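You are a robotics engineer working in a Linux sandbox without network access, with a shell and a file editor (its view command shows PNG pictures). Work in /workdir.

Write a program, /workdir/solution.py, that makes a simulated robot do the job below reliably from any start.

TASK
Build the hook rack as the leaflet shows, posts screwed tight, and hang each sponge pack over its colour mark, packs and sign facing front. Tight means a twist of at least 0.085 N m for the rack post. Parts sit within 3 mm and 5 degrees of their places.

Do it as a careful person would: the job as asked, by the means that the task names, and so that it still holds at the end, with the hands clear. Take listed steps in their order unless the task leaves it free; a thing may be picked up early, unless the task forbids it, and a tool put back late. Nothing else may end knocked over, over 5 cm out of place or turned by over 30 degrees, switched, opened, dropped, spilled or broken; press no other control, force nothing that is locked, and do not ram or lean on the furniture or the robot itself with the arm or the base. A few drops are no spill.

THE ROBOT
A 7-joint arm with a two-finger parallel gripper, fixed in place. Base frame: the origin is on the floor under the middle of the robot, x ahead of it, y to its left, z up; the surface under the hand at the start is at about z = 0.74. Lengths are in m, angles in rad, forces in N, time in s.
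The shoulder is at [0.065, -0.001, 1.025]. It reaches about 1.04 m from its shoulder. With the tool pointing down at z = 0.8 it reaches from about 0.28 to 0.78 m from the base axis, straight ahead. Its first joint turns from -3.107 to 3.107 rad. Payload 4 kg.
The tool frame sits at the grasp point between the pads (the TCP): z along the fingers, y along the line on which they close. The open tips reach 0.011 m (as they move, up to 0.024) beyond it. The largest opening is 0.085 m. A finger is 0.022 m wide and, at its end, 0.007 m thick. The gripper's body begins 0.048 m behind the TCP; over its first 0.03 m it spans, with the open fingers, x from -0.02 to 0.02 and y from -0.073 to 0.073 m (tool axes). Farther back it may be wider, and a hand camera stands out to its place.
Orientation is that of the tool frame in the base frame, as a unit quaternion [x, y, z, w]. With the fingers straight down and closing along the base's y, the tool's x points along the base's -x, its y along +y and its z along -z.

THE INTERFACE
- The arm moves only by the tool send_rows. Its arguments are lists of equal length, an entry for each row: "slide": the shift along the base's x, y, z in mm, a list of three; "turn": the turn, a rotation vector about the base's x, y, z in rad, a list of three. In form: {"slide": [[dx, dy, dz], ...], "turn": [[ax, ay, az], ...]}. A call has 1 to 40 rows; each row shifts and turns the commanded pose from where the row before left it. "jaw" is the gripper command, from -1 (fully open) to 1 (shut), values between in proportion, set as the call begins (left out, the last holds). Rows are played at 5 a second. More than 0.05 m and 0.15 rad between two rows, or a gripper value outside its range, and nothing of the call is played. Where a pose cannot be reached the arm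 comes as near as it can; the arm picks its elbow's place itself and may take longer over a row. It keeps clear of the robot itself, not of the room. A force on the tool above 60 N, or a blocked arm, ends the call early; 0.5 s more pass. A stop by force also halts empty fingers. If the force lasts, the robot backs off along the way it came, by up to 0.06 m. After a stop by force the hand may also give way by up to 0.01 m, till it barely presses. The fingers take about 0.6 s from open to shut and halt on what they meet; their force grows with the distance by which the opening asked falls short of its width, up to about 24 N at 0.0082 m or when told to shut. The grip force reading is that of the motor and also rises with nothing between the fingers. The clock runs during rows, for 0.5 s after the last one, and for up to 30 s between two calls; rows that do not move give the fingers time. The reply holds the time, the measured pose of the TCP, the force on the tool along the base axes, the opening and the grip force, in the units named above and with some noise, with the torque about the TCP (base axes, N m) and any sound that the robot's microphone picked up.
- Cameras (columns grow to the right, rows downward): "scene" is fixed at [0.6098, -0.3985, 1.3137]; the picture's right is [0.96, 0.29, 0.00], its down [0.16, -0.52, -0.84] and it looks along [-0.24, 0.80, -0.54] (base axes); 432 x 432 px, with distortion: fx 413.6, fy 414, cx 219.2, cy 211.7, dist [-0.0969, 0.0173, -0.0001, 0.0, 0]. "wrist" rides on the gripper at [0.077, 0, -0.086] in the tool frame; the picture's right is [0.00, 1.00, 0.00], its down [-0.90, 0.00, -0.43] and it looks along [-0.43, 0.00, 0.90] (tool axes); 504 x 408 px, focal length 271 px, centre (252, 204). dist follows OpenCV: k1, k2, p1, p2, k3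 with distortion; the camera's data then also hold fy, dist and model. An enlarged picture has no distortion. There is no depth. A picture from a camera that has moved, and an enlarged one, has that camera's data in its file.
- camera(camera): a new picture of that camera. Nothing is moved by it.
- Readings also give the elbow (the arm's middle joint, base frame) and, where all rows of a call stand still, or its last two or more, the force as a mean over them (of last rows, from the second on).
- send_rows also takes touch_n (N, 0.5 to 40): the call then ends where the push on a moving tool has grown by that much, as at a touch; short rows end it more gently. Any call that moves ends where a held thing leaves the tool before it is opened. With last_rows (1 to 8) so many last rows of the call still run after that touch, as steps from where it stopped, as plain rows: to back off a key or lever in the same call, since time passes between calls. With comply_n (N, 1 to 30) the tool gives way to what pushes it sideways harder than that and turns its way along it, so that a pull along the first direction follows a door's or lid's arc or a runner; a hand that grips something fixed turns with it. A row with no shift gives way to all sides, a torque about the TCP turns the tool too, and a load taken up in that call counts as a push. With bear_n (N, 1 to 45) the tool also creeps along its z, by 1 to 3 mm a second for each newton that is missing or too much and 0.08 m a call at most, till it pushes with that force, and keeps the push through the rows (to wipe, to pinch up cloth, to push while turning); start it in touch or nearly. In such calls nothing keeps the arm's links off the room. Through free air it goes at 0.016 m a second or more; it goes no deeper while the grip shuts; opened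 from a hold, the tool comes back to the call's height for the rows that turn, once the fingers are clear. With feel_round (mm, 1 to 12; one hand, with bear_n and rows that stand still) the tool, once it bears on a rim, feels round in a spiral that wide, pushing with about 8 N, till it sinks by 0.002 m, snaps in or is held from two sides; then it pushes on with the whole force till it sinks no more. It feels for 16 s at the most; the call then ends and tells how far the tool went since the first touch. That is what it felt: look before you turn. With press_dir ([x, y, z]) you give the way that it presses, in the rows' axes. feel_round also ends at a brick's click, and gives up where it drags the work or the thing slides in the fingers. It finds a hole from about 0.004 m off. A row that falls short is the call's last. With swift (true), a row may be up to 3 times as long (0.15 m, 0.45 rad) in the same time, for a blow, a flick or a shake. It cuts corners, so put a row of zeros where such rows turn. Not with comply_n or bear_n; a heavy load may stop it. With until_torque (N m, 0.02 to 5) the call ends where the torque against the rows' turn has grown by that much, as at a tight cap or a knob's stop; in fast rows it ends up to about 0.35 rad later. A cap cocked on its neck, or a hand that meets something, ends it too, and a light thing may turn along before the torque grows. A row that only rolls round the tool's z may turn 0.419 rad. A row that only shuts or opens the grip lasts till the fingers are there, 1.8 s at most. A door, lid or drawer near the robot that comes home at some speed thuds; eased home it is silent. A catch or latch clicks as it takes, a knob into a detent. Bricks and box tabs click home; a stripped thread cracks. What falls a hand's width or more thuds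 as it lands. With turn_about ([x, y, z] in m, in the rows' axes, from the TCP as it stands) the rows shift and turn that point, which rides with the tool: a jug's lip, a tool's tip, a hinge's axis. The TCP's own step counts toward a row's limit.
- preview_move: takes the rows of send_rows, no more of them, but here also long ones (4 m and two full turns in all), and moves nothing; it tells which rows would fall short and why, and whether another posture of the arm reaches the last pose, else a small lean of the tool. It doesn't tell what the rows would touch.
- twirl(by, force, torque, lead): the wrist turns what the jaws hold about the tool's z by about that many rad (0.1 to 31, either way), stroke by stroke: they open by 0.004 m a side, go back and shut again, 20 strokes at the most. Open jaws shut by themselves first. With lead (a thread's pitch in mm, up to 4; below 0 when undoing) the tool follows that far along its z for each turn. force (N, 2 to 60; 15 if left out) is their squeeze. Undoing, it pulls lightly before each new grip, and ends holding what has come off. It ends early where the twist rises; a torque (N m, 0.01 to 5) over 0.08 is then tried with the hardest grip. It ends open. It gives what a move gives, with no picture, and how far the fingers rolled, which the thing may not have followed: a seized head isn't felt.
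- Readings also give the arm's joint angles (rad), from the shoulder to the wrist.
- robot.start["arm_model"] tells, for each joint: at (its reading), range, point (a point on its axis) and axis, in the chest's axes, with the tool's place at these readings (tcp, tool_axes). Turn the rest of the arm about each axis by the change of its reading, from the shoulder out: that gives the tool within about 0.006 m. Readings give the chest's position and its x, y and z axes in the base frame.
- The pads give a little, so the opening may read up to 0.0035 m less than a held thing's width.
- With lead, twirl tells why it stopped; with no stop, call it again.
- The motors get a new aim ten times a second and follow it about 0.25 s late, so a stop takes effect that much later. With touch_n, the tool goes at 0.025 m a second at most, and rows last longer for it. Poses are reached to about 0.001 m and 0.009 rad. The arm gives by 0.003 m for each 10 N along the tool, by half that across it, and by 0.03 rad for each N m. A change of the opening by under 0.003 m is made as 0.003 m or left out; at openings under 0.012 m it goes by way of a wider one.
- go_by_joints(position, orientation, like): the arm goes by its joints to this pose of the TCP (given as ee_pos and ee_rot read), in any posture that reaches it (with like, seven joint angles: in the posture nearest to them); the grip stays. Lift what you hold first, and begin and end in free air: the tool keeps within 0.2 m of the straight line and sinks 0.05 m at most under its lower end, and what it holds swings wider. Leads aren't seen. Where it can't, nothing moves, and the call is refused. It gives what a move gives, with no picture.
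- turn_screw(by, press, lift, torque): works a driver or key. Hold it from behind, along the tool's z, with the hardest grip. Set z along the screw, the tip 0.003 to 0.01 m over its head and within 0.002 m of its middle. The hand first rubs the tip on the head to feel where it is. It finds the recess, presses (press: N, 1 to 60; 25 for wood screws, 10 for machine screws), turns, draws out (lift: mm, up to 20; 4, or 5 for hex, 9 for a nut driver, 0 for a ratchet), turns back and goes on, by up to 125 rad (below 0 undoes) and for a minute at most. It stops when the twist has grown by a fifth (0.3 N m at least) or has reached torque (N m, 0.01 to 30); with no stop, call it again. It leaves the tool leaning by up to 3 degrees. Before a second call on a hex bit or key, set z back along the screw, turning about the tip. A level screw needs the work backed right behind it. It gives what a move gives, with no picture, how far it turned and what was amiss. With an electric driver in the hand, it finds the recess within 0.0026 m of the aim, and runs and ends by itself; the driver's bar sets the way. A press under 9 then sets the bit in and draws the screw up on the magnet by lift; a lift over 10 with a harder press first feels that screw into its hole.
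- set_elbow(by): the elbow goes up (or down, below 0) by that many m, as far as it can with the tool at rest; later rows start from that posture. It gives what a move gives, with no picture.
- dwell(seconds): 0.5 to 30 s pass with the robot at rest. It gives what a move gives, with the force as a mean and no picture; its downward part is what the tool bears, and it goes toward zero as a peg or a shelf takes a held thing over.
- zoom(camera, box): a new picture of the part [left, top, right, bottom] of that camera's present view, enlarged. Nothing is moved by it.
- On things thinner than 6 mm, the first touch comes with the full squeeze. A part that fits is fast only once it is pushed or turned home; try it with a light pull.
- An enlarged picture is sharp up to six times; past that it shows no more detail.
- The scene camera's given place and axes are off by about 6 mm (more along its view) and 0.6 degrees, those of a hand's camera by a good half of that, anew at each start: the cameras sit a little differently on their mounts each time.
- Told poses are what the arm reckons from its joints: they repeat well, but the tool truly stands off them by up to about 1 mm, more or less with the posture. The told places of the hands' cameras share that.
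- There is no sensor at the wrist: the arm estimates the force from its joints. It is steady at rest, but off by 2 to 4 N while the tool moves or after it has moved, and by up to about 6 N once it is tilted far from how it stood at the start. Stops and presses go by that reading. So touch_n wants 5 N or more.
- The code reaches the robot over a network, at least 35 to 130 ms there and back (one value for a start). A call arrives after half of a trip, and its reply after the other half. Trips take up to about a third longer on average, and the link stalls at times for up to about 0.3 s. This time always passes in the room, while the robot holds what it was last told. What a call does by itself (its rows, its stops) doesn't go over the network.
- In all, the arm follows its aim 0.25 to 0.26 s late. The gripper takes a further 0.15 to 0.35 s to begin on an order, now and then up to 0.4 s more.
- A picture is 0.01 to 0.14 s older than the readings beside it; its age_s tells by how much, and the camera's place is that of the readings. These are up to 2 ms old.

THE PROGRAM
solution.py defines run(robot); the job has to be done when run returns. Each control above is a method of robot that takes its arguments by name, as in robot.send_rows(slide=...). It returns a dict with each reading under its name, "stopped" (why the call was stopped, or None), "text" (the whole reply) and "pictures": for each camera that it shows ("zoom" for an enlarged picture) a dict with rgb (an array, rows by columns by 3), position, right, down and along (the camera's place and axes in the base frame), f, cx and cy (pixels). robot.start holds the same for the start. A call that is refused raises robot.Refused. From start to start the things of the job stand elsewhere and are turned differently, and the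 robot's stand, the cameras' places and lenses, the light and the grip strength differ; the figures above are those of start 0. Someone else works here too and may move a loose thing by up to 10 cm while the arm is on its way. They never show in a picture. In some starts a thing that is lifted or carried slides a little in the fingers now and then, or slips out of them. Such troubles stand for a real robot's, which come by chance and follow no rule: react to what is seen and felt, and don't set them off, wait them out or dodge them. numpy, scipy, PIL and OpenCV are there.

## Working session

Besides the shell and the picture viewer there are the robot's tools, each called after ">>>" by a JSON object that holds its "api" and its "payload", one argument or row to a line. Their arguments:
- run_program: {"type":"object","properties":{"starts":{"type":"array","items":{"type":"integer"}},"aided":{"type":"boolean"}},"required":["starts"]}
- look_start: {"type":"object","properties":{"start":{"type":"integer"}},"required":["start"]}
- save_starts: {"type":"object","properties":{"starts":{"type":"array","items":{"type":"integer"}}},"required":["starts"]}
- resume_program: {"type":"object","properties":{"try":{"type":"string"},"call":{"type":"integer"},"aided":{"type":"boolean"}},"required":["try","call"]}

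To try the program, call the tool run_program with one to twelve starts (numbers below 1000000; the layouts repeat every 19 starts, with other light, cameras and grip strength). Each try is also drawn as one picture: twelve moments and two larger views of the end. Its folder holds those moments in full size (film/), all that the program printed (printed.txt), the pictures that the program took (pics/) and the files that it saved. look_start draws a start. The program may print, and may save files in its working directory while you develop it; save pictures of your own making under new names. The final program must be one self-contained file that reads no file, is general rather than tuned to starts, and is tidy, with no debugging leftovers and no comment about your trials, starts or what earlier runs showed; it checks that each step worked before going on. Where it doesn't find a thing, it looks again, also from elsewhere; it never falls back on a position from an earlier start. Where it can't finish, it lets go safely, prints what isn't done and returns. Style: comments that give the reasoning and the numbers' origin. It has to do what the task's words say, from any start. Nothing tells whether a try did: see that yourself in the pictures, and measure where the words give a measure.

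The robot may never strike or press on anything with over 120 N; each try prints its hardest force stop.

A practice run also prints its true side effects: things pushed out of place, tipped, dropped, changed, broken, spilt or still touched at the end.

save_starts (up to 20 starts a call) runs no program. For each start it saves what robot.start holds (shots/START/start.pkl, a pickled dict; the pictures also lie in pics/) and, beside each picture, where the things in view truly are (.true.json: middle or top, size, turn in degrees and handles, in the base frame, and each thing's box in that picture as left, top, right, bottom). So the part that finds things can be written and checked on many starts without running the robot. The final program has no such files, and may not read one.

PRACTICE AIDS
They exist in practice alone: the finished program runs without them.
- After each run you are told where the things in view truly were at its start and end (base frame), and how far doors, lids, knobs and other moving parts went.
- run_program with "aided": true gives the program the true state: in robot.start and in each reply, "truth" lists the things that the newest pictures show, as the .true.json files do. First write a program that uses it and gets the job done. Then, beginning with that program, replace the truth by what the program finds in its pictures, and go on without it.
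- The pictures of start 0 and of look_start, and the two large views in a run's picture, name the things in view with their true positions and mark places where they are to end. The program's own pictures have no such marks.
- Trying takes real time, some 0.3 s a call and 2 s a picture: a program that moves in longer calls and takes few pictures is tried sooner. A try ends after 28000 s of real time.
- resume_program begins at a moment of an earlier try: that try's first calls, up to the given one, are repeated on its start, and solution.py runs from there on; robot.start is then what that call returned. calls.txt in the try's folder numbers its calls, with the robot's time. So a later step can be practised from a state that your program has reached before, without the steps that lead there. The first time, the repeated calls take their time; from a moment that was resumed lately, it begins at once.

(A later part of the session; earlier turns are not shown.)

```bash
cd /workdir && cat src/f_arm.py
```

```text
# ---------------------------------------------------------------- moving the arm

def tool_axes(yaw, pitch=0.0):
    """Fingers down with the camera on the side of yaw; pitch tips the fingers toward that side."""
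    return (turn(Z * yaw) @ turn(-Y * pitch))[:3, :3] @ np.diag([1.0, -1.0, -1.0])


def tool_yaw(T):
    """The tool's turn about the vertical, whatever its lean."""
    return np.arctan2(T[1, 0] + T[0, 1], T[0, 0] - T[1, 1])


def glide(a, b, speed, spin=None, bow=np.zeros(3)):
    """One pose a row from a to b, easing in and out. speed is the peak in mm a row.

    spin is the turn about the vertical, for when it isn't to go the short way round. bow is how
    far the way's middle lies off the straight line.
    """
    spin = wrap(tool_yaw(b) - tool_yaw(a)) if spin is None else spin
    lean = rotvec(inv(a) @ turn(-Z * spin) @ b)
    way = b[:3, 3] - a[:3, 3]
    # A row may turn 0.15 rad; the easing's peak is 1.5 times its mean.
    n = int(1.5 * max(np.linalg.norm(way + 2 * bow) / speed, (abs(spin) + np.linalg.norm(lean)) / 0.14)) + 1
    shares = [t * t * (3 - 2 * t) for t in np.arange(1, n + 1) / n]
    return [pose(a[:3, 3] + s * way + 4 * s * (1 - s) * bow, (turn(Z * spin * s) @ a @ turn(lean * s))[:3, :3])
            for s in shares]


LEAST_BACK = 30  # the hand starts and ends a grip at least this far back along its fingers


class Arm:
    """The robot's controls in terms of tool poses."""

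    def __init__(self, robot):
        self.robot = robot
        self.note(robot.start)
        model = robot.start["arm_model"]
        joints = 1000 * (np.array(model["point"]) + robot.start["chest position"])
        self.shoulder = np.array([*joints[0, :2], joints[1, 2]])
        self.upper, self.fore, self.wrist = (np.linalg.norm(a - b) for a, b in (
            (joints[1], joints[3]), (joints[3], joints[5]), (joints[5], self.tool[:3, 3])))
        self.mount = np.eye(4)  # how the wrist camera truly sits, seen from where it is told to
        self.whole = View(robot.start["pictures"]["wrist"])
        self.size = np.array(self.whole.rgb.shape[1::-1])
        self.lens = inv(self.tool) @ self.whole.told

    def note(self, reply):
        self.reply = reply
        self.tool = pose(1000 * np.array(reply["ee_pos"]), Rotation.from_quat(reply["ee_rot"]).as_matrix())
        self.opening = 1000 * reply["grip_width"]
        self.force = np.array(reply["contact_force"])
        return reply["stopped"]

    def azimuth(self, T):
        return bearing(T[:3, 3] - self.wrist * T[:3, 2] - self.shoulder)

    def posture(self, T):
        """The wrist's distance from the shoulder, and the last three joints' angles with the elbow on top."""
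        x, z = T[:3, 0], T[:3, 2]
        span = T[:3, 3] - self.wrist * z - self.shoulder
        d = np.linalg.norm(span)
        out, aside = span / d, heading(bearing(span) + np.pi / 2)
        along = min((d * d + self.fore ** 2 - self.upper ** 2) / (2 * d * self.fore), 1)
        forearm = along * out - np.sqrt(max(1 - along ** 2, 0)) * cross(out, aside)
        hinge = unit(cross(forearm, z))
        return (d, np.arctan2(-z @ aside, z @ cross(aside, forearm)), angle_between(forearm, z),
                np.arctan2(x @ hinge, x @ cross(z, hinge)))

    def cramped(self, T):
        """By how much a pose is too near the robot to be easy; 50 mm nearer still it can't be reached."""
        wrist, tcp = T[:3, 3] - self.wrist * T[:3, 2] - self.shoulder, T[:2, 3] - self.shoulder[:2]
        return max(0, 370 - np.linalg.norm(wrist), 230 - np.linalg.norm(tcp))

    def strain(self, T):
        """0 for an easy pose, more near the joints' limits, infinite out of reach."""
        (d, twist, bend, roll), cramped = self.posture(T), self.cramped(T)
        # The wrist bends by 2.04 at most, and flips over if it is led past straight.
        if not (cramped < 50 and d < self.upper + self.fore - 12 and 0.25 < bend < 1.9 and abs(twist) < 2.1):
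            return np.inf
        # A straight elbow makes the joints whirl; the last joint stops at 3.05.
        return (max(cramped, d - 690) / 30 + max(0, 0.5 - bend) * 4 + max(0, bend - 1.6) * 3
                + max(0, abs(twist) - 1.3) * 2 + max(0, abs(roll) - 2.3) * 1.5)

    def can_follow(self, poses):
        """Whether all are within reach, without winding up the last joint. The elbow lends it a little."""
        rolls = np.unwrap([self.reply["joint angles"][6], *(self.posture(T)[3] for T in poses)])
        return all(self.strain(T) < np.inf for T in poses) and abs(rolls[-1]) < 3.25 and np.abs(rolls).max() < 3.5

    def raise_elbow(self):
        """The elbow drifts sideways as the hand turns, until some joint meets its limit."""
        if abs(self.reply["joint angles"][2]) > 0.7 and abs(self.posture(self.tool)[3]) < 2.8:
            t, q, T = self.reply['time_s'], self.reply['joint angles'], self.tool  #DBG
            self.note(self.robot.set_elbow(by=0.3))
            LOG('elbow', round(self.reply['time_s'] - t, 1), q, self.reply['joint angles'], (self.tool - T)[:3, 3])

    @property
    def flipped(self):
        _, _, elbow, _, twist, bend, _ = self.reply["joint angles"]
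        return abs(elbow) > 2.2 or abs(twist) > 2.4 or bend < 0

    def play(self, poses, rest=2, **options):
        """Go through the poses, one a row, then rest for some rows. Tells why it was stopped."""
        poses = [self.tool, *poses]
        poses += poses[-1:] * rest
        slides = [(b[:3, 3] - a[:3, 3]).tolist() for a, b in zip(poses, poses[1:])]
        turns = [rotvec(b @ inv(a)).tolist() for a, b in zip(poses, poses[1:])]
        for i in range(0, len(slides), 40):
            stopped = self.note(self.robot.send_rows(slide=slides[i:i + 40], turn=turns[i:i + 40], **options))
            if stopped:
                LOG('stopped', self.tool[:3, 3], self.force, self.opening, stopped[:90], self.reply.get('sound'))
                return stopped
        return None

    def move(self, goal, speed=20, **options):
        return self.play(glide(self.tool, goal, speed), **options)

    def jaws(self, opening):
        self.play([], rest=1, jaw=float(np.clip(1 - opening / 42.5, -1, 1)))

    def view(self, picture):
        view = View(picture, self.mount, opening=self.opening)
        view.tool = view.told @ inv(self.lens)
        KEEP(view, picture)
        return view

    def zoom(self, low, high):
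        return self.robot.zoom(camera="wrist", box=np.round([*low, *high]).astype(int).tolist())["pictures"]["zoom"]

    def picture(self):
        return self.view(self.robot.camera(camera="wrist")["pictures"]["wrist"])

    def close_up(self, points):
        """A picture enlarged to frame the points."""
        self.whole.told = self.tool @ self.lens
        self.whole.remount(self.mount)
        pixels = np.clip(self.whole.project(points)[0], 0, self.size)
        half = self.size / 2 * np.clip(((np.ptp(pixels, axis=0) + 24) / self.size).max(), 0.25, 1)
        middle = np.clip((pixels.min(0) + pixels.max(0)) / 2, half, self.size - half)
        return self.view(self.zoom(middle - half, middle + half))

    def mosaic(self):
        """The whole view twice as fine, put together from its enlarged quarters."""
        half = self.size / 2
        tiles = [[self.zoom(half * (i, j), half * (i + 1, j + 1)) for i in (0, 1)] for j in (0, 1)]
        return self.view(dict(tiles[0][0], rgb=stitch(*(tile["rgb"] for row in tiles for tile in row))))

    def viewpoint(self, eye, yaw, pitch):
        """The tool pose that puts the camera at a place: further out if that is too near, leant if it is too far."""
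        T = pose(axes=tool_axes(yaw, pitch * DEG))
        T, out = pose(eye - (T @ self.lens)[:3, 3]) @ T, pose(10 * heading(bearing(eye - self.shoulder)))
        while self.cramped(T):
            T = out @ T
        return self.within_reach(T, (T @ self.lens)[:3, 3])

    def within_reach(self, T, about):
        """The pose, leant in or out about a point as far as the arm needs to reach it with ease."""
        axis = np.cross(heading(bearing(about - self.shoulder)), Z)
        leans = sorted(range(-20, 45, 4), key=abs)
        return min((turn(axis * lean * DEG, about) @ T for lean in leans), key=lambda P: max(self.strain(P), 0.3))

    def drawn_back(self, T, by):
        """The pose drawn back along the fingers by that much, or as far as the arm's reach allows."""
        poses = [T @ shift(z=-back) for back in np.linspace(by, LEAST_BACK, 5)]
        return min(poses, key=lambda P: max(self.strain(P), 0.8))

    def unwind(self):
        """Go high over the table by the joints, into the plain posture with the elbow up."""
        self.move(shift(z=max(0, 1090 - self.tool[2, 3])) @ self.tool, 40)
        azimuth = self.azimuth(self.tool)
        for radius in (430, 560):
            T = pose(self.shoulder + radius * heading(azimuth) + 65 * Z, tool_axes(azimuth, 15 * DEG))
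            try:
                return self.note(self.robot.go_by_joints(position=(T[:3, 3] / 1000).tolist(),
                                                         orientation=Rotation.from_matrix(T[:3, :3]).as_quat().tolist(),
                                                         like=[float(azimuth), 0.0, 0.0, 1.8, 0.0, 1.0, 0.0]))
            except self.robot.Refused:  # further out the joints have more room
                self.move(pose(150 * heading(azimuth)) @ self.tool, 40)
                self.raise_elbow()
        raise Trouble("the arm can't find back to its plain posture")
```

```bash
cd /workdir && cat src/g_scene.py
```

```text
# ---------------------------------------------------------------- what is where

def resting(shape, about_x=0, about_y=0):
    """The shape turned by these degrees, with its lowest point at height 0."""
    R = turn(Y * about_y * DEG) @ turn(X * about_x * DEG)
    return shift(z=-apply(R, shape.corners)[:, 2].min()) @ R


class Grip:
    """A way to hold a part: the tool's pose in the part's frame.

    The fingertips end depth beyond the point and come from above, but for a lean (in degrees) about
    the line on which they close. They open by play on each side first. Not every grip will do for
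    fitting the part. To reach a thin part far out, the hand may take it askew, tipped toward one
    pad: the part rights itself between the pads as they close.
    """

    def __init__(self, point, closing, lean, width, depth, cost, fits, play, skew):
        approach = turn(closing * lean * DEG)[:3, :3] @ -Z
        self.tool = pose(point + approach * (depth - fingertip(width)), frame(approach, closing))
        self.take = self.tool @ turn(X * skew * DEG, Z * (fingertip(width) - 8))
        self.width, self.gap, self.fits = width, width + 2 * play, fits
        self.cost = cost + abs(lean) / 40 + abs(skew) / 10 + (8 - play) / 6


def grips(point, closing, leans, width, depth, cost=0.0, fits=True, skews=(0,)):
    """Grips with the camera on either side, and with ample or little room for the fingers."""
    return [Grip(np.array(point), side * closing, side * lean, width, depth, cost, fits, play, skew)
            for lean in leans for side in (1, -1) for play in (8, 4) for skew in skews]


def either(*angles):
    return sorted({*angles, *(-a for a in angles)})


class Kind:
    """A kind of part.

    rests lists the ways in which it may lie, the usual ones first, each with the turn about the
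    vertical after which its edges look the same. spins are the turns about its own z that make no
    difference to the job. sure is the least share of edges that a clear view of it confirms. back is
    how far from a grip the fingertips are well above the whole part. front gives points of its
    printed face that are pale and points that are coloured; on its back they aren't both. glint is a
    shape with the edges that show best from afar. leans are the turns about x and y (in degrees) near
    which it may be found after it has dropped onto something.
    """

    def __init__(self, name, shape, rests, sure, back=0, holds=(), spins=(0,), front=None, glint=None, leans=()):
        self.name, self.shape, self.rests, self.sure, self.back = name, shape, rests, sure, back
        self.holds, self.spins, self.front, self.glint = holds, spins, front, glint or shape
        self.leans = [resting(shape, *angles) for angles in leans]
        self.middle = (shape.corners.min(0) + shape.corners.max(0)) / 2

    @cached_property
    def grips(self):
        """Those of the holds in which the open hand stays clear of the part itself."""
        return [grip for grip in self.holds
                if hand(round(grip.gap)).distance(apply(inv(grip.take), self.shape.cloud)).min() > 1.5]


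HALF, FULL = np.pi, 2 * np.pi
# A post can be screwed in only if it is held from above. Leaning grips, near its centre of mass,
# serve to stand it up or to fetch it from afar.
POSTS = Kind("post", POST, [(resting(POST), 0), (resting(POST, 94), FULL)], 0.33, 75,
             grips((0, 0, 96), X, [0], 14, 0)
             + grips((0, 0, 100), X, either(30, 45), 14, 10, 0.5, False)
             + grips((0, 0, 55), X, either(40, 50, 60, 75), 14, 2, 0, False)
             + grips((0, 0, 55), X, either(90, 105, 120, 135), 14, 5, 0, False)
             + [g for z in (32, 80, 100) for g in grips((0, 0, z), X, either(60, 90, 120, 140), 14, 4, 2, False)],
             spins=np.arange(24) * 15 * DEG, leans=[(x, 0) for x in (15, 30, 50, 70, 82, 104, 115)],
             glint=Shape([rod((0, 0, 0), (0, 0, 14), 15), rod((0, 0, 14), (0, 0, SHOULDER), 5),
                          rod((0, 0, SHOULDER), (0, 0, POST_HEIGHT), 3.2)], step=1))
# Bar and sign are held off their middle, toward the camera, so that it sees one of the rings.
BARS = Kind("bar", BAR, [(resting(BAR), HALF), (resting(BAR, 90), FULL), (resting(BAR, 180), HALF)], 0.6, 45,
            [g for x in (-42, 42) for g in grips((x, 0, 3), Y, [0], 6, 0)
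             + grips((x, 0, 6), Y, either(0, 15, 30), 6, 0, 0.2, skews=either(0, 7, 14)) if g.tool[0, 0] * x > 0],
            spins=(0, HALF), leans=list(itertools.product((0, 90), (4, 9, 16, 28))))
SIGNS = Kind("sign", SIGN, [(resting(SIGN), HALF), (resting(SIGN, 101), FULL)], 0.6, 50,
             [g for x in (-42, 42) for g in grips((x, 0, 22), Y, either(0, 15, 30), 4, 0, skews=either(0, 7, 14))
              if g.tool[0, 0] * x > 0],
             front=([(x, -2, 28) for x in (-98, -82, 82, 98)], [(x, -2, 40) for x in (-62, -55, 55, 62)]),
             leans=[(x, 0) for x in (20, 40, 60, 80)] + list(itertools.product((0, 95), (4, 10, 20))))
PACKS = Kind("pack", PACK, [(resting(PACK), HALF), (resting(PACK, 90), FULL), (resting(PACK, 0, 90), FULL)], 0.5, 58,
             grips((0, 0, 54), X, either(0, 5, 10, 15, 30, 45, 60), 44, 6)
             + grips((0, 0, 32), X, either(75, 90, 110, 130), 44, 6, 1, False, either(0, 15))
             + [g for z in (18, 38) for g in grips((0, 0, z), X, either(30, 45, 60, 80, 100, 125, 150, 180), 44, 2, 1.5, False)]
             + grips((0, 0, 35), Y, either(0, 30, 45, 60, 90, 110, 130), 30, 6, 1, False, either(0, 15)),
             front=([(x, -15, z) for x in (-11, 11) for z in (37, 42)],
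                    [(x, -15, z) for x in (-3, 3) for z in (17, 20)]),
             leans=[(a, 0) for a in (22, 45, 68, 112, 135)] + [(0, a) for a in (22, 45, 68, 112)]
             + list(itertools.product((25, 90), (-55, -25, 25, 55))))
# A hook is held across its saddle, with the fingertips short of its rod.
HOOKS = Kind("hook", HOOK, [(resting(HOOK, *angles), FULL) for angles in ((4, 0), (0, 90), (0, -90), (-9, 180))],
             0.44, 45,
             grips((0, 0, ROD_Z), Y, either(0, 15, 30, 45, 60), 12.6, -4.7)
             + [g for x in (-10, 10) for g in grips((x, 0, ROD_Z), Y, either(0, 15), 12.6, -4.7, 0.6)]
             + grips((0, 0, 2), Y, either(90), 12.6, 3, 0, False)
             + grips((0, 0, ROD_Z), Y, either(120, 135), 12.6, -3.8, 0, False)
             + grips((0, 0, -5), X, either(0, 20), 16, 6, 1, False)
             + grips((0, -28, ROD_Z), X, either(0, 20), 3.5, 2.5, 1.2, False),
             leans=list(itertools.product((-35, 35), (0, 90, -90, 180))) + [(0, a) for a in either(45, 135)])
HOLDERS = Kind("holder", HOLDER, [(resting(HOLDER), FULL)], 0.5)
STOCK = ((SIGNS, 1), (BARS, 1), (PACKS, 3), (POSTS, 2), (HOLDERS, 1), (HOOKS, 3))


class Thing:
    """A part with its pose, and how well the last pictures of it matched."""

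    def __init__(self, kind, T, score=1.0):
        self.kind, self.pose, self.score = kind, T, score
        self.colour, self.faced = None, not kind.front  # faced: whether its front is told from its back
        self.snags = 0  # how often no grip was found for it; its like go first, which may make room

    @property
    def middle(self):
        return apply(self.pose, self.kind.middle)

    @property
    def solid(self):
        return self.kind.shape.moved(self.pose)

    def overlaps(self, other):
        """Whether the two would have to pass through each other. Unlike parts may nest closely."""
        near = 0.5 if other.kind is self.kind else -1.5
        return (other.solid.distance(apply(self.pose, self.kind.shape.cloud[::3])) < near).mean() > 0.12

    def settled(self, steps):
        """The pose in which it would come to rest on the table and on some level boxes."""
        T, shape = self.pose, self.kind.shape
        for _ in range(2):
            points, middle = apply(T, np.vstack([shape.corners, shape.cloud[::7]])), apply(T, self.kind.middle)
            ground = np.max([np.where((np.abs(apply(inv(P), points)) < half)[:, :2].all(1), P[2, 3] + half[2], TABLE)
                             for P, half, _ in steps], axis=0)
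            # As low as it can sink, tilting a little, with no point under the ground.
            rise = np.column_stack([np.ones(len(points)), np.cross(points - middle, Z)[:, :2]])
            lift, *tilt = linprog([1, 0, 0], -rise, points[:, 2] - ground,
                                  bounds=[(None, None), (-0.15, 0.15), (-0.15, 0.15)]).x
            T = shift(z=lift) @ turn((*tilt, 0), middle) @ T
        return T

    def remeasured(self, views, others, closely=False, leaning=False):
        """The part as these views show it.

        From afar only a hook is taken to lean on things, unless told. A close look also tries the part
        further along its length, since a long part's edges match nearly as well when it has been shifted.
        """
        free = 6 if closely or leaning or self.kind is HOOKS else 1
        length = np.eye(3)[np.ptp(self.kind.shape.corners, axis=0).argmax()]
        guesses = [self.pose @ pose(d * length) for d in ((0, -6, 6, -12, 12) if closely else (0,))]
        return Thing(self.kind, *best_fit(self.kind.shape, guesses, views, (3, 3, free, free, free, 3),
                                          (6, 3, 1.5, 0.7)[not leaning:], others, jolts=25 * closely))

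    def read_print(self, views, others):
        """Turn the pose so that the print is on its front, if the views make that plain."""
        evidence = 0.0
        for view, side in itertools.product(views, (1, -1)):
            points = apply(self.pose, np.array(self.kind.front) * [1, side, 1])
            squarely = -side * self.pose[:3, 1] @ unit(view.eye - self.middle)
            if squarely > 0.25 and view.shows(points.reshape(-1, 3), others).all():
                rgb = view.colours(points) + 1
                pale, coloured = (1 - rgb.min(2) / rgb.max(2)).mean(1)
                evidence += side * squarely * np.clip(0.65 - pale / coloured, -0.35, 0.35)
        self.faced = abs(evidence) > 0.08  # a square view of one face is worth 0.35
        if self.faced and evidence < 0:
            self.pose = self.pose @ turn(Z * HALF)


def best_views(views, thing, others=None):
    """The five finest of the views that show most of a thing."""
    cloud = thing.kind.shape.cloud
    points = apply(thing.pose, cloud[np.linspace(0, len(cloud) - 1, 40).astype(int)])
    return sorted((v for v in views if v.shows(points, others).mean() > 0.45),
                  key=lambda v: np.linalg.norm(v.eye - thing.middle) / v.focal)[:5]


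def hue(views, points, others=None):
    """The most strongly coloured of what the points show, as a direction that shade and glare don't change."""
    rgb = np.vstack([view.colours(points[None])[0][view.shows(points, others)] for view in views])
    rgb = rgb[np.argsort(np.ptp(rgb, axis=1))[len(rgb) // 2:]]
    return unit(np.median(unit(rgb - rgb.mean(1, keepdims=True)), axis=0))


class Scene:
    """Everything known about the table."""

    def __init__(self, base):
        self.base, self.adrift = base, False  # adrift: the base has moved since it was measured
        self.leaflet = None
        self.loose, self.fitted = [], {}
        self.clutter = np.zeros((0, 3))
        self.strangers = np.zeros((0, 3))  # the clutter as it was when all parts were known, so none was among it
        self.table_colour = None
        self.ground = np.zeros((0, 2))  # points under things that were surely seen to stand on the table
        self.mirages = []  # matches from afar that a close look didn't bear out

    def things(self, without=None):
        return [t for t in [*self.loose, *self.fitted.values()] if t is not without]

    def missing(self, kind):
        return dict(STOCK)[kind] - sum(t.kind is kind for t in self.things())

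    @property
    def complete(self):
        return not any(self.missing(kind) for kind, _ in STOCK if kind.holds)

    def neighbour(self, points, within, without):
        """The loose part that lies nearest to the points, if one is within that distance."""
        parts = [(t.solid.distance(points).min(), t) for t in self.loose if t.kind.holds and t is not without]
        return min([(within, None), *parts], key=lambda part: part[0])[1]

    def shapes(self, without=None):
        return ([(BASE, self.base)] + [(LEAFLET, self.leaflet)] * (self.leaflet is not None)
                + [(t.kind.shape, t.pose) for t in self.things(without)])

    def others(self, without=None):
        """All that may hide a thing."""
        return Shape([solid for shape, T in self.shapes(without) for solid in shape.moved(T).solids])

    def obstacles(self, without=None):
        return np.vstack([self.clutter] + [apply(T, shape.cloud) for shape, T in self.shapes(without)])

    def note_ground(self):
        standing = [thing.solid for thing in self.loose if thing.score > 1.2 * thing.kind.sure]
        corners = np.vstack([s.corners for s in [*standing, BASE.moved(self.base), LEAFLET.moved(self.leaflet)]])
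        self.ground = np.vstack([self.ground, corners[corners[:, 2] < TABLE + 6, :2]])

    def on_table(self, points):
        """Which points are surely over the table: those between the things that stand on it."""
        sides = ConvexHull(self.ground).equations
        return (points[..., :2] @ sides[:, :2].T + sides[:, 2]).max(-1) < 0

    def move_rack(self, base):
        for thing in self.fitted.values():
            thing.pose = base @ inv(self.base) @ thing.pose
        self.base = base

    def remeasure_rack(self, views, slack):
        """Move the base, and all that is fitted to it, to where the views show them."""
        parts = [solid for thing in self.fitted.values() for solid in thing.solid.moved(inv(self.base)).solids]
        rack = Shape(BASE.solids + parts, BASE.drawn, 3)
        others = sum((thing.solid for thing in self.loose), LEAFLET.moved(self.leaflet))
        base, score = fit(rack, self.base, views, (slack, slack, 0.1, 0.01, 0.01, slack / 4),
                          (2 * slack, 1.5, 0.7, 0.5), others)
        LOG('rack', apply(inv(self.base), base[:3, 3]), round(rotvec(base @ inv(self.base))[2] / DEG, 2), round(score, 2))
        self.adrift = score < 0.35  # a true match is about twice as good
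        if self.adrift:
            raise Trouble("the rack isn't where it was")
        self.move_rack(base)

    def field(self, views, middle, half, step=2.5):
        """What the views show of a patch of the table, without the things that are known."""
        field = Field(views, middle, half, self.table_colour, step)
        for shape, T in self.shapes():
            field.explain(shape, T, flat=shape in (BASE, HOLDER))
        return field

    def take_stock(self, views, middle, half, leaning=False):
        """Check the loose parts that the views show, and search them for the ones that are missing."""
        for thing in list(self.loose):
            others = self.others(thing)
            near = best_views(views, thing, others)
            if len(near) > 1:
                now = thing.remeasured(near, others, leaning=leaning)
                thing.pose, thing.score = now.pose, now.score
                if now.score < 0.7 * thing.kind.sure:
                    self.loose.remove(thing)
        field = self.field(views, middle, half)

        def guesses(kind, count):
            yield from ((poses, False) for poses in self.guesses(field, kind, count))
            if leaning:  # its angle is then known only roughly, which a coarser grid forgives
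                coarse = self.field(views, middle, half, 2.5 if kind is HOOKS else 4)
                yield [T for lean in kind.leans for T in coarse.search(kind.glint, lean, count + 3)], True

        for kind, _ in STOCK:
            missing = self.missing(kind)
            if kind is HOOKS and missing > 0:
                field.ignore_wider(26)  # a hook's saddle is 22 mm at most
            for thing in self.identify(views, kind, missing, guesses(kind, missing)) if missing > 0 else []:
                if kind is PACKS:
                    thing.colour = hue(best_views(views, thing), apply(thing.pose, PACK.cloud[::5]))
                self.loose.append(thing)
                field.explain(kind.shape, thing.pose, flat=kind is HOLDERS)
        LOG('stock', *[f'{t.kind.name}{t.middle[0]:.0f},{t.middle[1]:.0f},{t.middle[2]:.0f}:{t.score:.2f}' for t in self.loose])
        return field

    def new_heaps(self):
        """The places of the three largest unknown things that haven't always been there."""
        points = self.clutter[cKDTree(self.strangers).query(self.clutter, distance_upper_bound=20)[0] > 20]
        points, heaps = points[LEAFLET.distance(apply(inv(self.leaflet), points)) > 45], []
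        while len(points) > 10 and len(heaps) < 3:
            heaps.append(points[cKDTree(points).query_ball_point(points, 30, return_length=True).argmax()])
            points = points[np.linalg.norm(points - heaps[-1], axis=1) > 120]
        return heaps

    def guesses(self, field, kind, count):
        """Lists of poses at which parts of a kind may lie, the likeliest list first."""
        holders = [thing for thing in self.loose if thing.kind is HOLDERS]
        for holder in holders if kind is HOOKS else []:
            yield [holder.pose @ shift(x, 0, RAIL) @ turn(X * 3 * DEG) for x in range(-55, 56, 5)]
        # The plate and the holder's foot are of one height.
        steps = BASE.moved(self.base).solids[:1] + [holder.solid.solids[0] for holder in holders]
        for height, (rest, period) in itertools.product((0, PLATE), kind.rests):
            poses = field.search(kind.glint if period == FULL else kind.shape, shift(z=height) @ rest, count + 8, period)
            # From afar, one end may pass for the other.
            poses += [turn(Z * HALF, apply(T, kind.middle)) @ T for T in poses[:count + 2] if period == FULL]
            settled = [Thing(kind, T).settled(steps) for T in poses]
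            yield poses + [S for S, T in zip(settled, poses) if abs(apply(S - T, kind.middle)[2]) > 2]

    def identify(self, views, kind, count, guesses):
        """The best matches of a kind that show in two views and don't share their place with anything."""
        others, taken = self.others(), self.things() + [t for t in self.mirages if t.kind is kind]

        def measured(things, **how):
            seen = [(thing, best_views(views, thing, others)) for thing in things]
            return [thing.remeasured(near, others, **how) for thing, near in seen if len(near) > 1]

        def distinct(things, most):
            best = []
            for thing in sorted(things, key=lambda t: -t.score):
                if len(best) < most and not any(thing.overlaps(t) for t in best + taken):
                    best.append(thing)
            return best

        found = []
        for poses, leaning in guesses:
            found = distinct(found + measured([Thing(kind, T) for T in poses], leaning=leaning), count + 3)
            if sum(t.score > kind.sure for t in found) >= count:
                return found[:count]
        return [t for t in distinct(measured(found, closely=True), count) if t.score > 0.75 * kind.sure]


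def clearance(points, shape, T):
    """How far a shape at a pose stays from the points and from the table, up to 40 mm."""
    points = apply(inv(T), points)
    points = points[((points > shape.corners.min(0) - 40) & (points < shape.corners.max(0) + 40)).all(1)]
    above = apply(T, shape.corners)[:, 2].min() - TABLE
    return min(40, above, shape.distance(points).min() if len(points) else 40)
```

```bash
cd /workdir && sed -n 1,340p src/h_job.py
```

```text
# ---------------------------------------------------------------- the job

class Slot:
    """A place in the rack for one part, which comes down into it from a height.

    The part is in once it is no more than slack short of its place.
    """

    def __init__(self, name, kind, place, height=0.0, slack=2.0):
        self.name, self.kind, self.place, self.height, self.slack = name, kind, place, height, slack
        self.offers = PACK_OFFERS if kind is PACKS else OFFERS


# Where a part won't go on, it is offered again this far aside (mm, mm, degrees), as the fits are close.
OFFERS = [shift(x, y) @ turn(Z * yaw * DEG) for x, y, yaw in (
    (0, 0, 0), (0, 0.8, 0), (0, -0.8, 0), (1.3, 0, 0), (-1.3, 0, 0), (0, 0, 0.5), (0, 0, -0.5), (0, 1.8, 0), (0, -1.8, 0))]
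# For a pack its hook is taken to dip and swivel by these degrees: earlier packs tip the bar by up to 3.
PACK_OFFERS = [turn((dip * DEG, 0, yaw * DEG)) for dip, yaw in ((1.2, 0), (3.2, 0), (-0.8, 0), (1.2, 2), (1.2, -2), (5, 0))]
BAR_Y, BAR_Z = STUDS[0][1], PLATE + SHOULDER + 0.5
SIDES = ("left", "middle", "right")
PACK_Y = -34.0  # the leaflet's view from above has the packs this far in front of the bar
# In the leaflet's order. Each part starts about 10 mm above whatever it goes onto.
# A post sinks onto its stud only as far as the thread's start, about 5 mm above the plate.
SLOTS = ([Slot(f"{side} post", POSTS, shift(x, y, PLATE), 22, 7.5) for side, (x, y) in zip(SIDES[::2], STUDS)]
         + [Slot("bar", BARS, shift(0, BAR_Y, BAR_Z), 47, 5)]
         + [Slot(f"{side} hook", HOOKS, shift(x, BAR_Y, BAR_Z + NOTCH_FLOOR), 32, 2.2) for side, x in zip(SIDES, MARKS)]
         + [Slot(f"{side} pack", PACKS, shift(x, BAR_Y + PACK_Y, BAR_Z + NOTCH_FLOOR + ROD_Z - 6 - HOLE_Z), 0, 4)
            for side, x in zip(SIDES, MARKS)]
         + [Slot("sign", SIGNS, shift(0, BAR_Y, BAR_Z + BAR_HEIGHT), 29, 6)])
HOOK_SAG = 3 * DEG  # the play of its saddle lets a hook dip by this much
PRESS = 14      # N: with what a part is pushed home; the pads hold about twice that
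RELEASE = 8     # how much wider than a part the fingers open to let it go
TWIST = 0.15    # N m: well over the 0.085 asked for, as the wrist only estimates it
REACH = 695     # how far from its first axis the arm can hold a post upright over a stud
SETBACKS = 8    # the job is given up after so many in a row


class Job:
    def __init__(self, robot):
        self.robot, self.arm = robot, Arm(robot)
        self.scene, self.mark_colours, self.surveyed = None, None, False
        self.held, self.grip, self.hold = None, None, None  # the part, how it is held, its pose in the tool
        self.setbacks = 0

    # ------------------------------------------------------------ getting about

    def body(self):
        shape = hand(round(self.arm.opening))
        return shape + self.held.kind.shape.moved(self.hold) if self.held else shape

    def play(self, poses, **options):
        stopped = self.arm.play(poses, **options)
        if stopped:
            raise Trouble(f"the arm stopped: {stopped}")

    def move(self, goal, speed=20, **options):
        self.play(glide(self.arm.tool, goal, speed), **options)

    def ways(self, goal):
        """Ways up, across and down to a pose, the lowest first, as the arguments for each leg's glide.

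        A part is rather carried round things than high over them, as long as it stays over the table.
        """
        arm = self.arm

        def raised(T, height, upright):
            T = pose((*T[:2, 3], max(T[2, 3], height)), tool_axes(tool_yaw(T)) if upright else T[:3, :3])
            return T if arm.strain(T) < 1.5 else arm.within_reach(T, T[:3, 3])

        lowest, halfway = max(arm.tool[2, 3], goal[2, 3]), (arm.tool + goal)[:3, 3] / 2
        aside = unit(np.cross((goal - arm.tool)[:3, 3], Z))
        bows = [by * aside for by in (0, 50, -50, 100, -100, 150, -150)
                if by == 0 or self.held and self.scene.on_table(halfway + by * aside)]
        for height, upright in itertools.product([0, *np.arange(lowest, max(lowest, 1100) + 90, 30)], (False, True)):
            up, over = (raised(T, height, upright) if height else T for T in (arm.tool, goal))
            spin = wrap(tool_yaw(over) - tool_yaw(up))
            for spin, bow in itertools.product((spin, spin - np.copysign(FULL, spin)), bows):
                yield [(arm.tool, up), (up, over, spin, bow), (over, goal)]

    def travel(self, goal):
        """Go to a pose by the lowest way that passes well clear of everything."""
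        arm, body = self.arm, self.body()
        if arm.flipped and not self.held:
            LOG('flipped', arm.reply['joint angles'])
            arm.unwind()
        points = self.scene.obstacles(self.held) if self.scene else np.zeros((0, 3))
        ends = [(T[:3, 3], min(8, clearance(points, body, T) - 1.5)) for T in (arm.tool, goal)]
        if ends[1][1] < 0:
            raise Trouble("there is no room for the hand")

        def clear(T):
            # Near its ends a way may be as tight as they are.
            wanted = min(20, *(room + max(0, np.linalg.norm(T[:3, 3] - end) - 90) / 4 for end, room in ends))
            return clearance(points, body, T) >= wanted

        for legs in self.ways(goal):
            poses = [T for a, b, *more in legs for T in glide(a, b, 25, *more)]
            if all(map(clear, poses)) and arm.can_follow(poses[1:]):
                self.play([T for a, b, *more in legs for T in glide(a, b, 30 if self.held else 45, *more)])
                arm.raise_elbow()
                if np.linalg.norm((arm.tool - goal)[:3, 3]) > 30:  #DBG
                    LOG('missed', (arm.tool - goal)[:3, 3], rotvec(arm.tool @ inv(goal)), arm.reply['joint angles'])  #DBG
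                return
        raise Trouble("no clear way for the hand")

    def reach(self, goal):
        """Travel to a pose that has to be met closely."""
        arm = self.arm
        self.travel(goal)
        if np.linalg.norm((arm.tool - goal)[:3, 3]) > 2:  # as when it set out pressing on something
            self.move(goal, 8, touch_n=10)
        if np.linalg.norm((arm.tool - goal)[:3, 3]) > 4 or np.linalg.norm(rotvec(arm.tool @ inv(goal))) > 0.04:
            LOG('missed', (arm.tool - goal)[:3, 3], rotvec(arm.tool @ inv(goal)), arm.reply['joint angles'])
            raise Trouble("the arm fell short of a pose")

    def look_from(self, point, out, aside, up, pitch=15, yaw=0):
        """Bring the camera to a place given from a point, as the robot faces it; higher if there is no room."""
        azimuth = bearing(point - self.arm.shoulder)
        points, body = self.scene.obstacles(self.held), self.body()
        for more in range(0, 200, 20):
            eye = point + out * heading(azimuth) + aside * heading(azimuth + HALF / 2) + (up + more) * Z
            T = self.arm.viewpoint(eye, azimuth + yaw * DEG, pitch)
            if self.arm.strain(T) < np.inf and clearance(points, body, T) > 25:
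                return self.travel(T)
        raise Trouble("no room to look from")

    # ------------------------------------------------------------ finding things

    def prepare(self):
        """Find the base, calibrate the camera on it, and survey the table."""
        arm = self.arm
        start = arm.azimuth(arm.tool)
        arm.unwind()
        arm.jaws(85)
        for radius, swing in itertools.product((520, 620, 430), (-20, -40, 0, -60, 20, -80, 40, 60)):
            azimuth = start + swing * DEG
            self.travel(arm.viewpoint(arm.shoulder * [1, 1, 0] + radius * heading(azimuth) + 1180 * Z, azimuth, 22))
            base = find_base(arm.picture())
            if base is not None:
                break
        else:
            raise Trouble("the base is nowhere to be seen")
        self.scene = scene = Scene(base)
        views, close = [], []
        # From this high the hand clears the posts, and on the robot's side it clears the leaflet.
        marks = apply(base, np.vstack(BASE.drawn)[:, :3])
        for out, aside, pitch, yaw in ((-130, 0, 25, 0), (-20, 150, 0, 80), (-20, -90, 35, 80), (60, 0, 0, 0),
                                       (-20, -150, 0, -80), (-20, 90, 35, -80)):
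            self.look_from(marks.mean(0), out, aside, 320, pitch, yaw)
            views.append(arm.picture())
            close.append(arm.close_up(marks))
        arm.mount, scene.base, score = calibrate(close, arm.close_up(apply(arm.tool, Shape(pads(arm.opening)).corners)), base)
        LOG('mount', arm.mount[:3, 3], rotvec(arm.mount) * 1000, desc(scene.base), score)
        if score < 0.5:
            raise Trouble("the camera's calibration doesn't fit")
        for view in views:
            view.remount(arm.mount)
        scene.table_colour = table_colour(views, scene.base)
        self.mark_colours = [hue(views, apply(scene.base, circle((x, MARK_Y, PLATE), 6)[:, :3])) for x in MARKS]
        self.survey(views)
        self.surveyed = True

    def survey(self, views=(), shift_by=0):
        """Look over the whole table; shift_by moves the viewpoints, to see past what hid something."""
        scene, views = self.scene, list(views)
        centre = scene.base[:3, 3]
        self.arm.jaws(85)
        for out, aside, pitch in ((20, 280, 18), (20, 0, 18), (20, -280, 18), (-190, -260, 20), (-190, 0, 15), (-190, 260, 20)):
            self.look_from(centre, out + shift_by / 2, aside + shift_by, 400, pitch)
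            views.append(self.arm.mosaic())
        middle = pose((*centre[:2], TABLE)) @ turn(Z * bearing(centre - self.arm.shoulder)) @ shift(x=-30)
        half = (340, 520)
        if scene.leaflet is None:
            field = Field(views, middle, half, scene.table_colour, 4)
            field.explain(BASE, scene.base, flat=True)
            guess = field.search(LEAFLET_FOOT, turn(-Z * 135 * DEG), 1, HALF / 2)[0]  # it faces the robot
            scene.leaflet = fit(LEAFLET_FOOT, guess, views, (5, 5, 0.5, 0.3, 0.3, 2), (4, 2, 1))[0]
        scene.clutter = scene.take_stock(views, middle, half).clutter()
        if scene.complete and all(thing.score > 0.9 * thing.kind.sure for thing in scene.loose):
            scene.strangers = scene.clutter
        scene.note_ground()

    def find_rack(self):
        """Look for the base again after it has moved."""
        arm, scene, views = self.arm, self.scene, []
        arm.jaws(85)
        for aside in (-110, 110):
            self.look_from(scene.base[:3, 3], -60, aside, 400)
            views.append(arm.picture())
        for base in (B for B in map(find_base, views) if B is not None):
            scene.move_rack(pose((*base[:2, 3], scene.base[2, 3])) @ turn(Z * bearing(base[:3, 0])))
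        scene.remeasure_rack(views, 3)
        self.survey(views)

    def close_ups(self, thing, extra=False):
        """Whole and enlarged pictures of a thing, from its left and right."""
        arm, whole, close = self.arm, [], []
        if arm.opening < 80:
            arm.jaws(85)
        side = np.sign(np.cross(thing.middle - arm.shoulder, arm.tool[:3, 3] - thing.middle)[2]) or 1
        for out, aside, pitch in [(-60, 90 * side, 15), (-60, -90 * side, 15)] + [(90, 0, 0)] * extra:
            self.look_from(thing.middle, out, aside, 220, pitch)
            whole.append(arm.picture())
            close.append(arm.close_up(thing.solid.corners))
        return whole, close

    def face(self, thing, views):
        """Tell a part's front from its back; if these views don't, by looking squarely at its faces."""
        arm, others = self.arm, self.scene.others(thing)
        thing.read_print(views, others)
        normal = apply(turn(-Z * bearing(thing.middle - arm.shoulder)), thing.pose[:3, 1])
        for out, aside, _ in sorted([170 * normal, -170 * normal], key=lambda v: v[0]):
            if not thing.faced:
                self.look_from(thing.middle, out, aside, 220, 15 - out / 7)
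                thing.read_print([arm.close_up(thing.solid.corners)], others)

    def candidates(self, slot):
        """The loose parts that could go into a slot: one that is nearly in it, else upright and plain ones first."""
        things = [t for t in self.scene.loose if t.kind is slot.kind]
        if slot.kind is PACKS:
            wanted = MARKS.index(round(slot.place[0, 3]))
            things = [t for t in things if np.argmax(np.array(self.mark_colours) @ t.colour) == wanted]
        return sorted(things, key=lambda t: (t.snags, not self.nearly_in(t, slot), t.pose[2, 2] < 0.9, -t.score))

    def nearly_in(self, thing, slot):
        off = inv(self.scene.base @ slot.place) @ thing.pose
        return (thing.kind is not POSTS and np.linalg.norm(off[:3, 3]) < 35
                and min(np.linalg.norm(rotvec(off @ turn(Z * spin))) for spin in thing.kind.spins) < 25 * DEG)

    def confirm(self, thing, again):
        """Measure a loose part closely. If it isn't there, search round its place. Tells whether it is known now."""
        scene = self.scene
        whole, close = self.close_ups(thing, extra=again)
        others = scene.others(thing)
        now = thing.remeasured(close, others, closely=True)
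        LOG('close', thing.kind.name, desc(now.pose), round(now.score, 2), (now.middle - thing.middle))
        if now.score > thing.kind.sure:
            thing.pose, thing.score = now.pose, now.score
            if not thing.faced:
                self.face(thing, close)
            return thing.faced
        scene.loose.remove(thing)
        scene.mirages += [thing] * again
        self.search_round(thing.middle, whole)
        return False

    def search_round(self, point, views):
        patch = pose((*point[:2], TABLE)) @ turn(Z * bearing(point - self.arm.shoulder))
        self.scene.take_stock(views, patch, (170, 170), leaning=True)

    def hunt(self, attempt):
        """Look for missing parts all over the table, and closely at whatever unknown thing is new there."""
        self.survey(shift_by=(0, 70, -70)[attempt % 3])
        for heap in self.scene.new_heaps():
            if not self.scene.complete:
                self.search_round(heap, self.close_ups(Thing(PACKS, pose((*heap[:2], TABLE))), extra=True)[0])

    def locate(self, slot):
        """A loose part for a slot, measured closely just now."""
        self.scene.mirages.clear()
        for attempt in range(7):
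            if not self.candidates(slot) or attempt == 4:
                self.hunt(attempt + self.setbacks)
            for thing in self.candidates(slot)[:1]:
                if self.confirm(thing, attempt > 0):
                    return thing
        raise Trouble(f"no {slot.kind.name} is to be found")

    # ------------------------------------------------------------ planning a grip

    def route(self, slot, offer=np.eye(4)):
        """The poses through which a part goes into its slot."""
        place = self.scene.base @ slot.place
        if slot.kind is not PACKS:
            return [shift(z=slot.height) @ place @ offer, place @ offer]
        # The hole follows the hook's rod over its bent tip, and then sinks onto it. The rod dips
        # under the pack, which takes it 1 mm toward the bar.
        hook = self.scene.fitted[slot.name.replace("pack", "hook")].pose @ offer
        holes = apply(hook, [np.array(HOOK_TIP) - 26 * Y, np.array(HOOK_TIP) - 6 * Y, HOOK_TIP,
                             (0, BEND_Y, ROD_Z), (0, PACK_Y - 1, ROD_Z), (0, PACK_Y - 1, ROD_Z - 2.7)])
        return [pose(hole - HOLE_Z * Z, place[:3, :3]) for hole in holes]

    def ranked(self, tool, routes):
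        """The routes that the arm can take a part along with the tool at that pose on it, the easiest first."""
        arm, costs = self.arm, []
        for route in routes:
            first, last = route[0] @ tool, route[-1] @ tool
            if last[2, 2] < -0.2:  # the hand comes from above
                costs.append((max(map(arm.strain, (first, last, last @ shift(z=-LEAST_BACK))))
                              + abs(arm.posture(last)[3]) / 5 + 2 * (1 + last[2, 2]), route))
        return sorted((c for c in costs if c[0] < 8), key=lambda c: c[0])

    @staticmethod
    def first_clear(kind, tool, ranked, points, shut, opened):
        """The first of these routes that has room for the hand, also as it opens and draws back."""
        for cost, route in ranked[:40]:
            tools = [P @ tool for P in route]
            if (all(clearance(points, hand(round(shut)), T) > 1.5 for T in tools[::-1])
                    and all(clearance(points, hand(round(opened)), tools[-1] @ shift(z=-back)) > 2
                            for back in np.linspace(0, kind.back, 6))):
                return cost, route
        return np.inf, None

    def plan(self, thing, routes, fitting):
        """The easiest grip that takes a part from where it lies along one of the routes.

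        Gives the grip, the part's pose as it is to be gripped, and the route; or None.
        """
        kind, points = thing.kind, self.scene.obstacles(thing)
        spins = [turn(Z * spin) for spin in kind.spins]
        starts = [[thing.pose @ S] for S in spins]
        routes = [[P @ S for P in route] for route in routes for S in spins]
        options = []
        for grip in (grip for grip in kind.grips if grip.fits or not fitting):
            cost, start = self.first_clear(kind, grip.take, self.ranked(grip.take, starts), points, grip.width, grip.gap)
            options.append((grip.cost + cost, grip, start))
        best, least = None, np.inf
        for cost, grip, start in sorted(options, key=lambda option: option[0]):
            if cost >= least - 0.3:  # no better one is to come, or hardly
                break
            more, route = self.first_clear(kind, grip.tool, self.ranked(grip.tool, routes), points,
                                           grip.width, grip.width + RELEASE)
            if cost + more < least:
                best, least = (grip, start[0], route), cost + more
        LOG('plan', kind.name, fitting, round(least, 2), best and (best[0].width, best[0].gap, best[0].take[:3, 2].round(2), np.array(self.arm.posture(best[1] @ best[0].take)), np.array(self.arm.posture(best[2][-1] @ best[0].tool))))
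        return best

    def parking(self, thing, rest, keep_free=None):
        """Routes down onto free places of the table, at which the part will be easy to take again."""
        arm, kind, points = self.arm, thing.kind, self.scene.obstacles(thing)
        if keep_free is not None:
            points = np.vstack([points, keep_free])
        rest = shift(*-apply(rest, kind.middle)[:2]) @ rest
        azimuth = bearing(self.scene.base[:3, 3] - arm.shoulder)
        spots = np.array([arm.shoulder * [1, 1, 0] + radius * heading(azimuth + swing) + TABLE * Z
                          for radius in range(300, 660, 25) for swing in np.arange(-400, 400, 25) / radius])
        spots = spots[self.scene.on_table(spots)]
        room = [min(60, np.linalg.norm((points - spot)[:, :2], axis=1).min()) for spot in spots]
```

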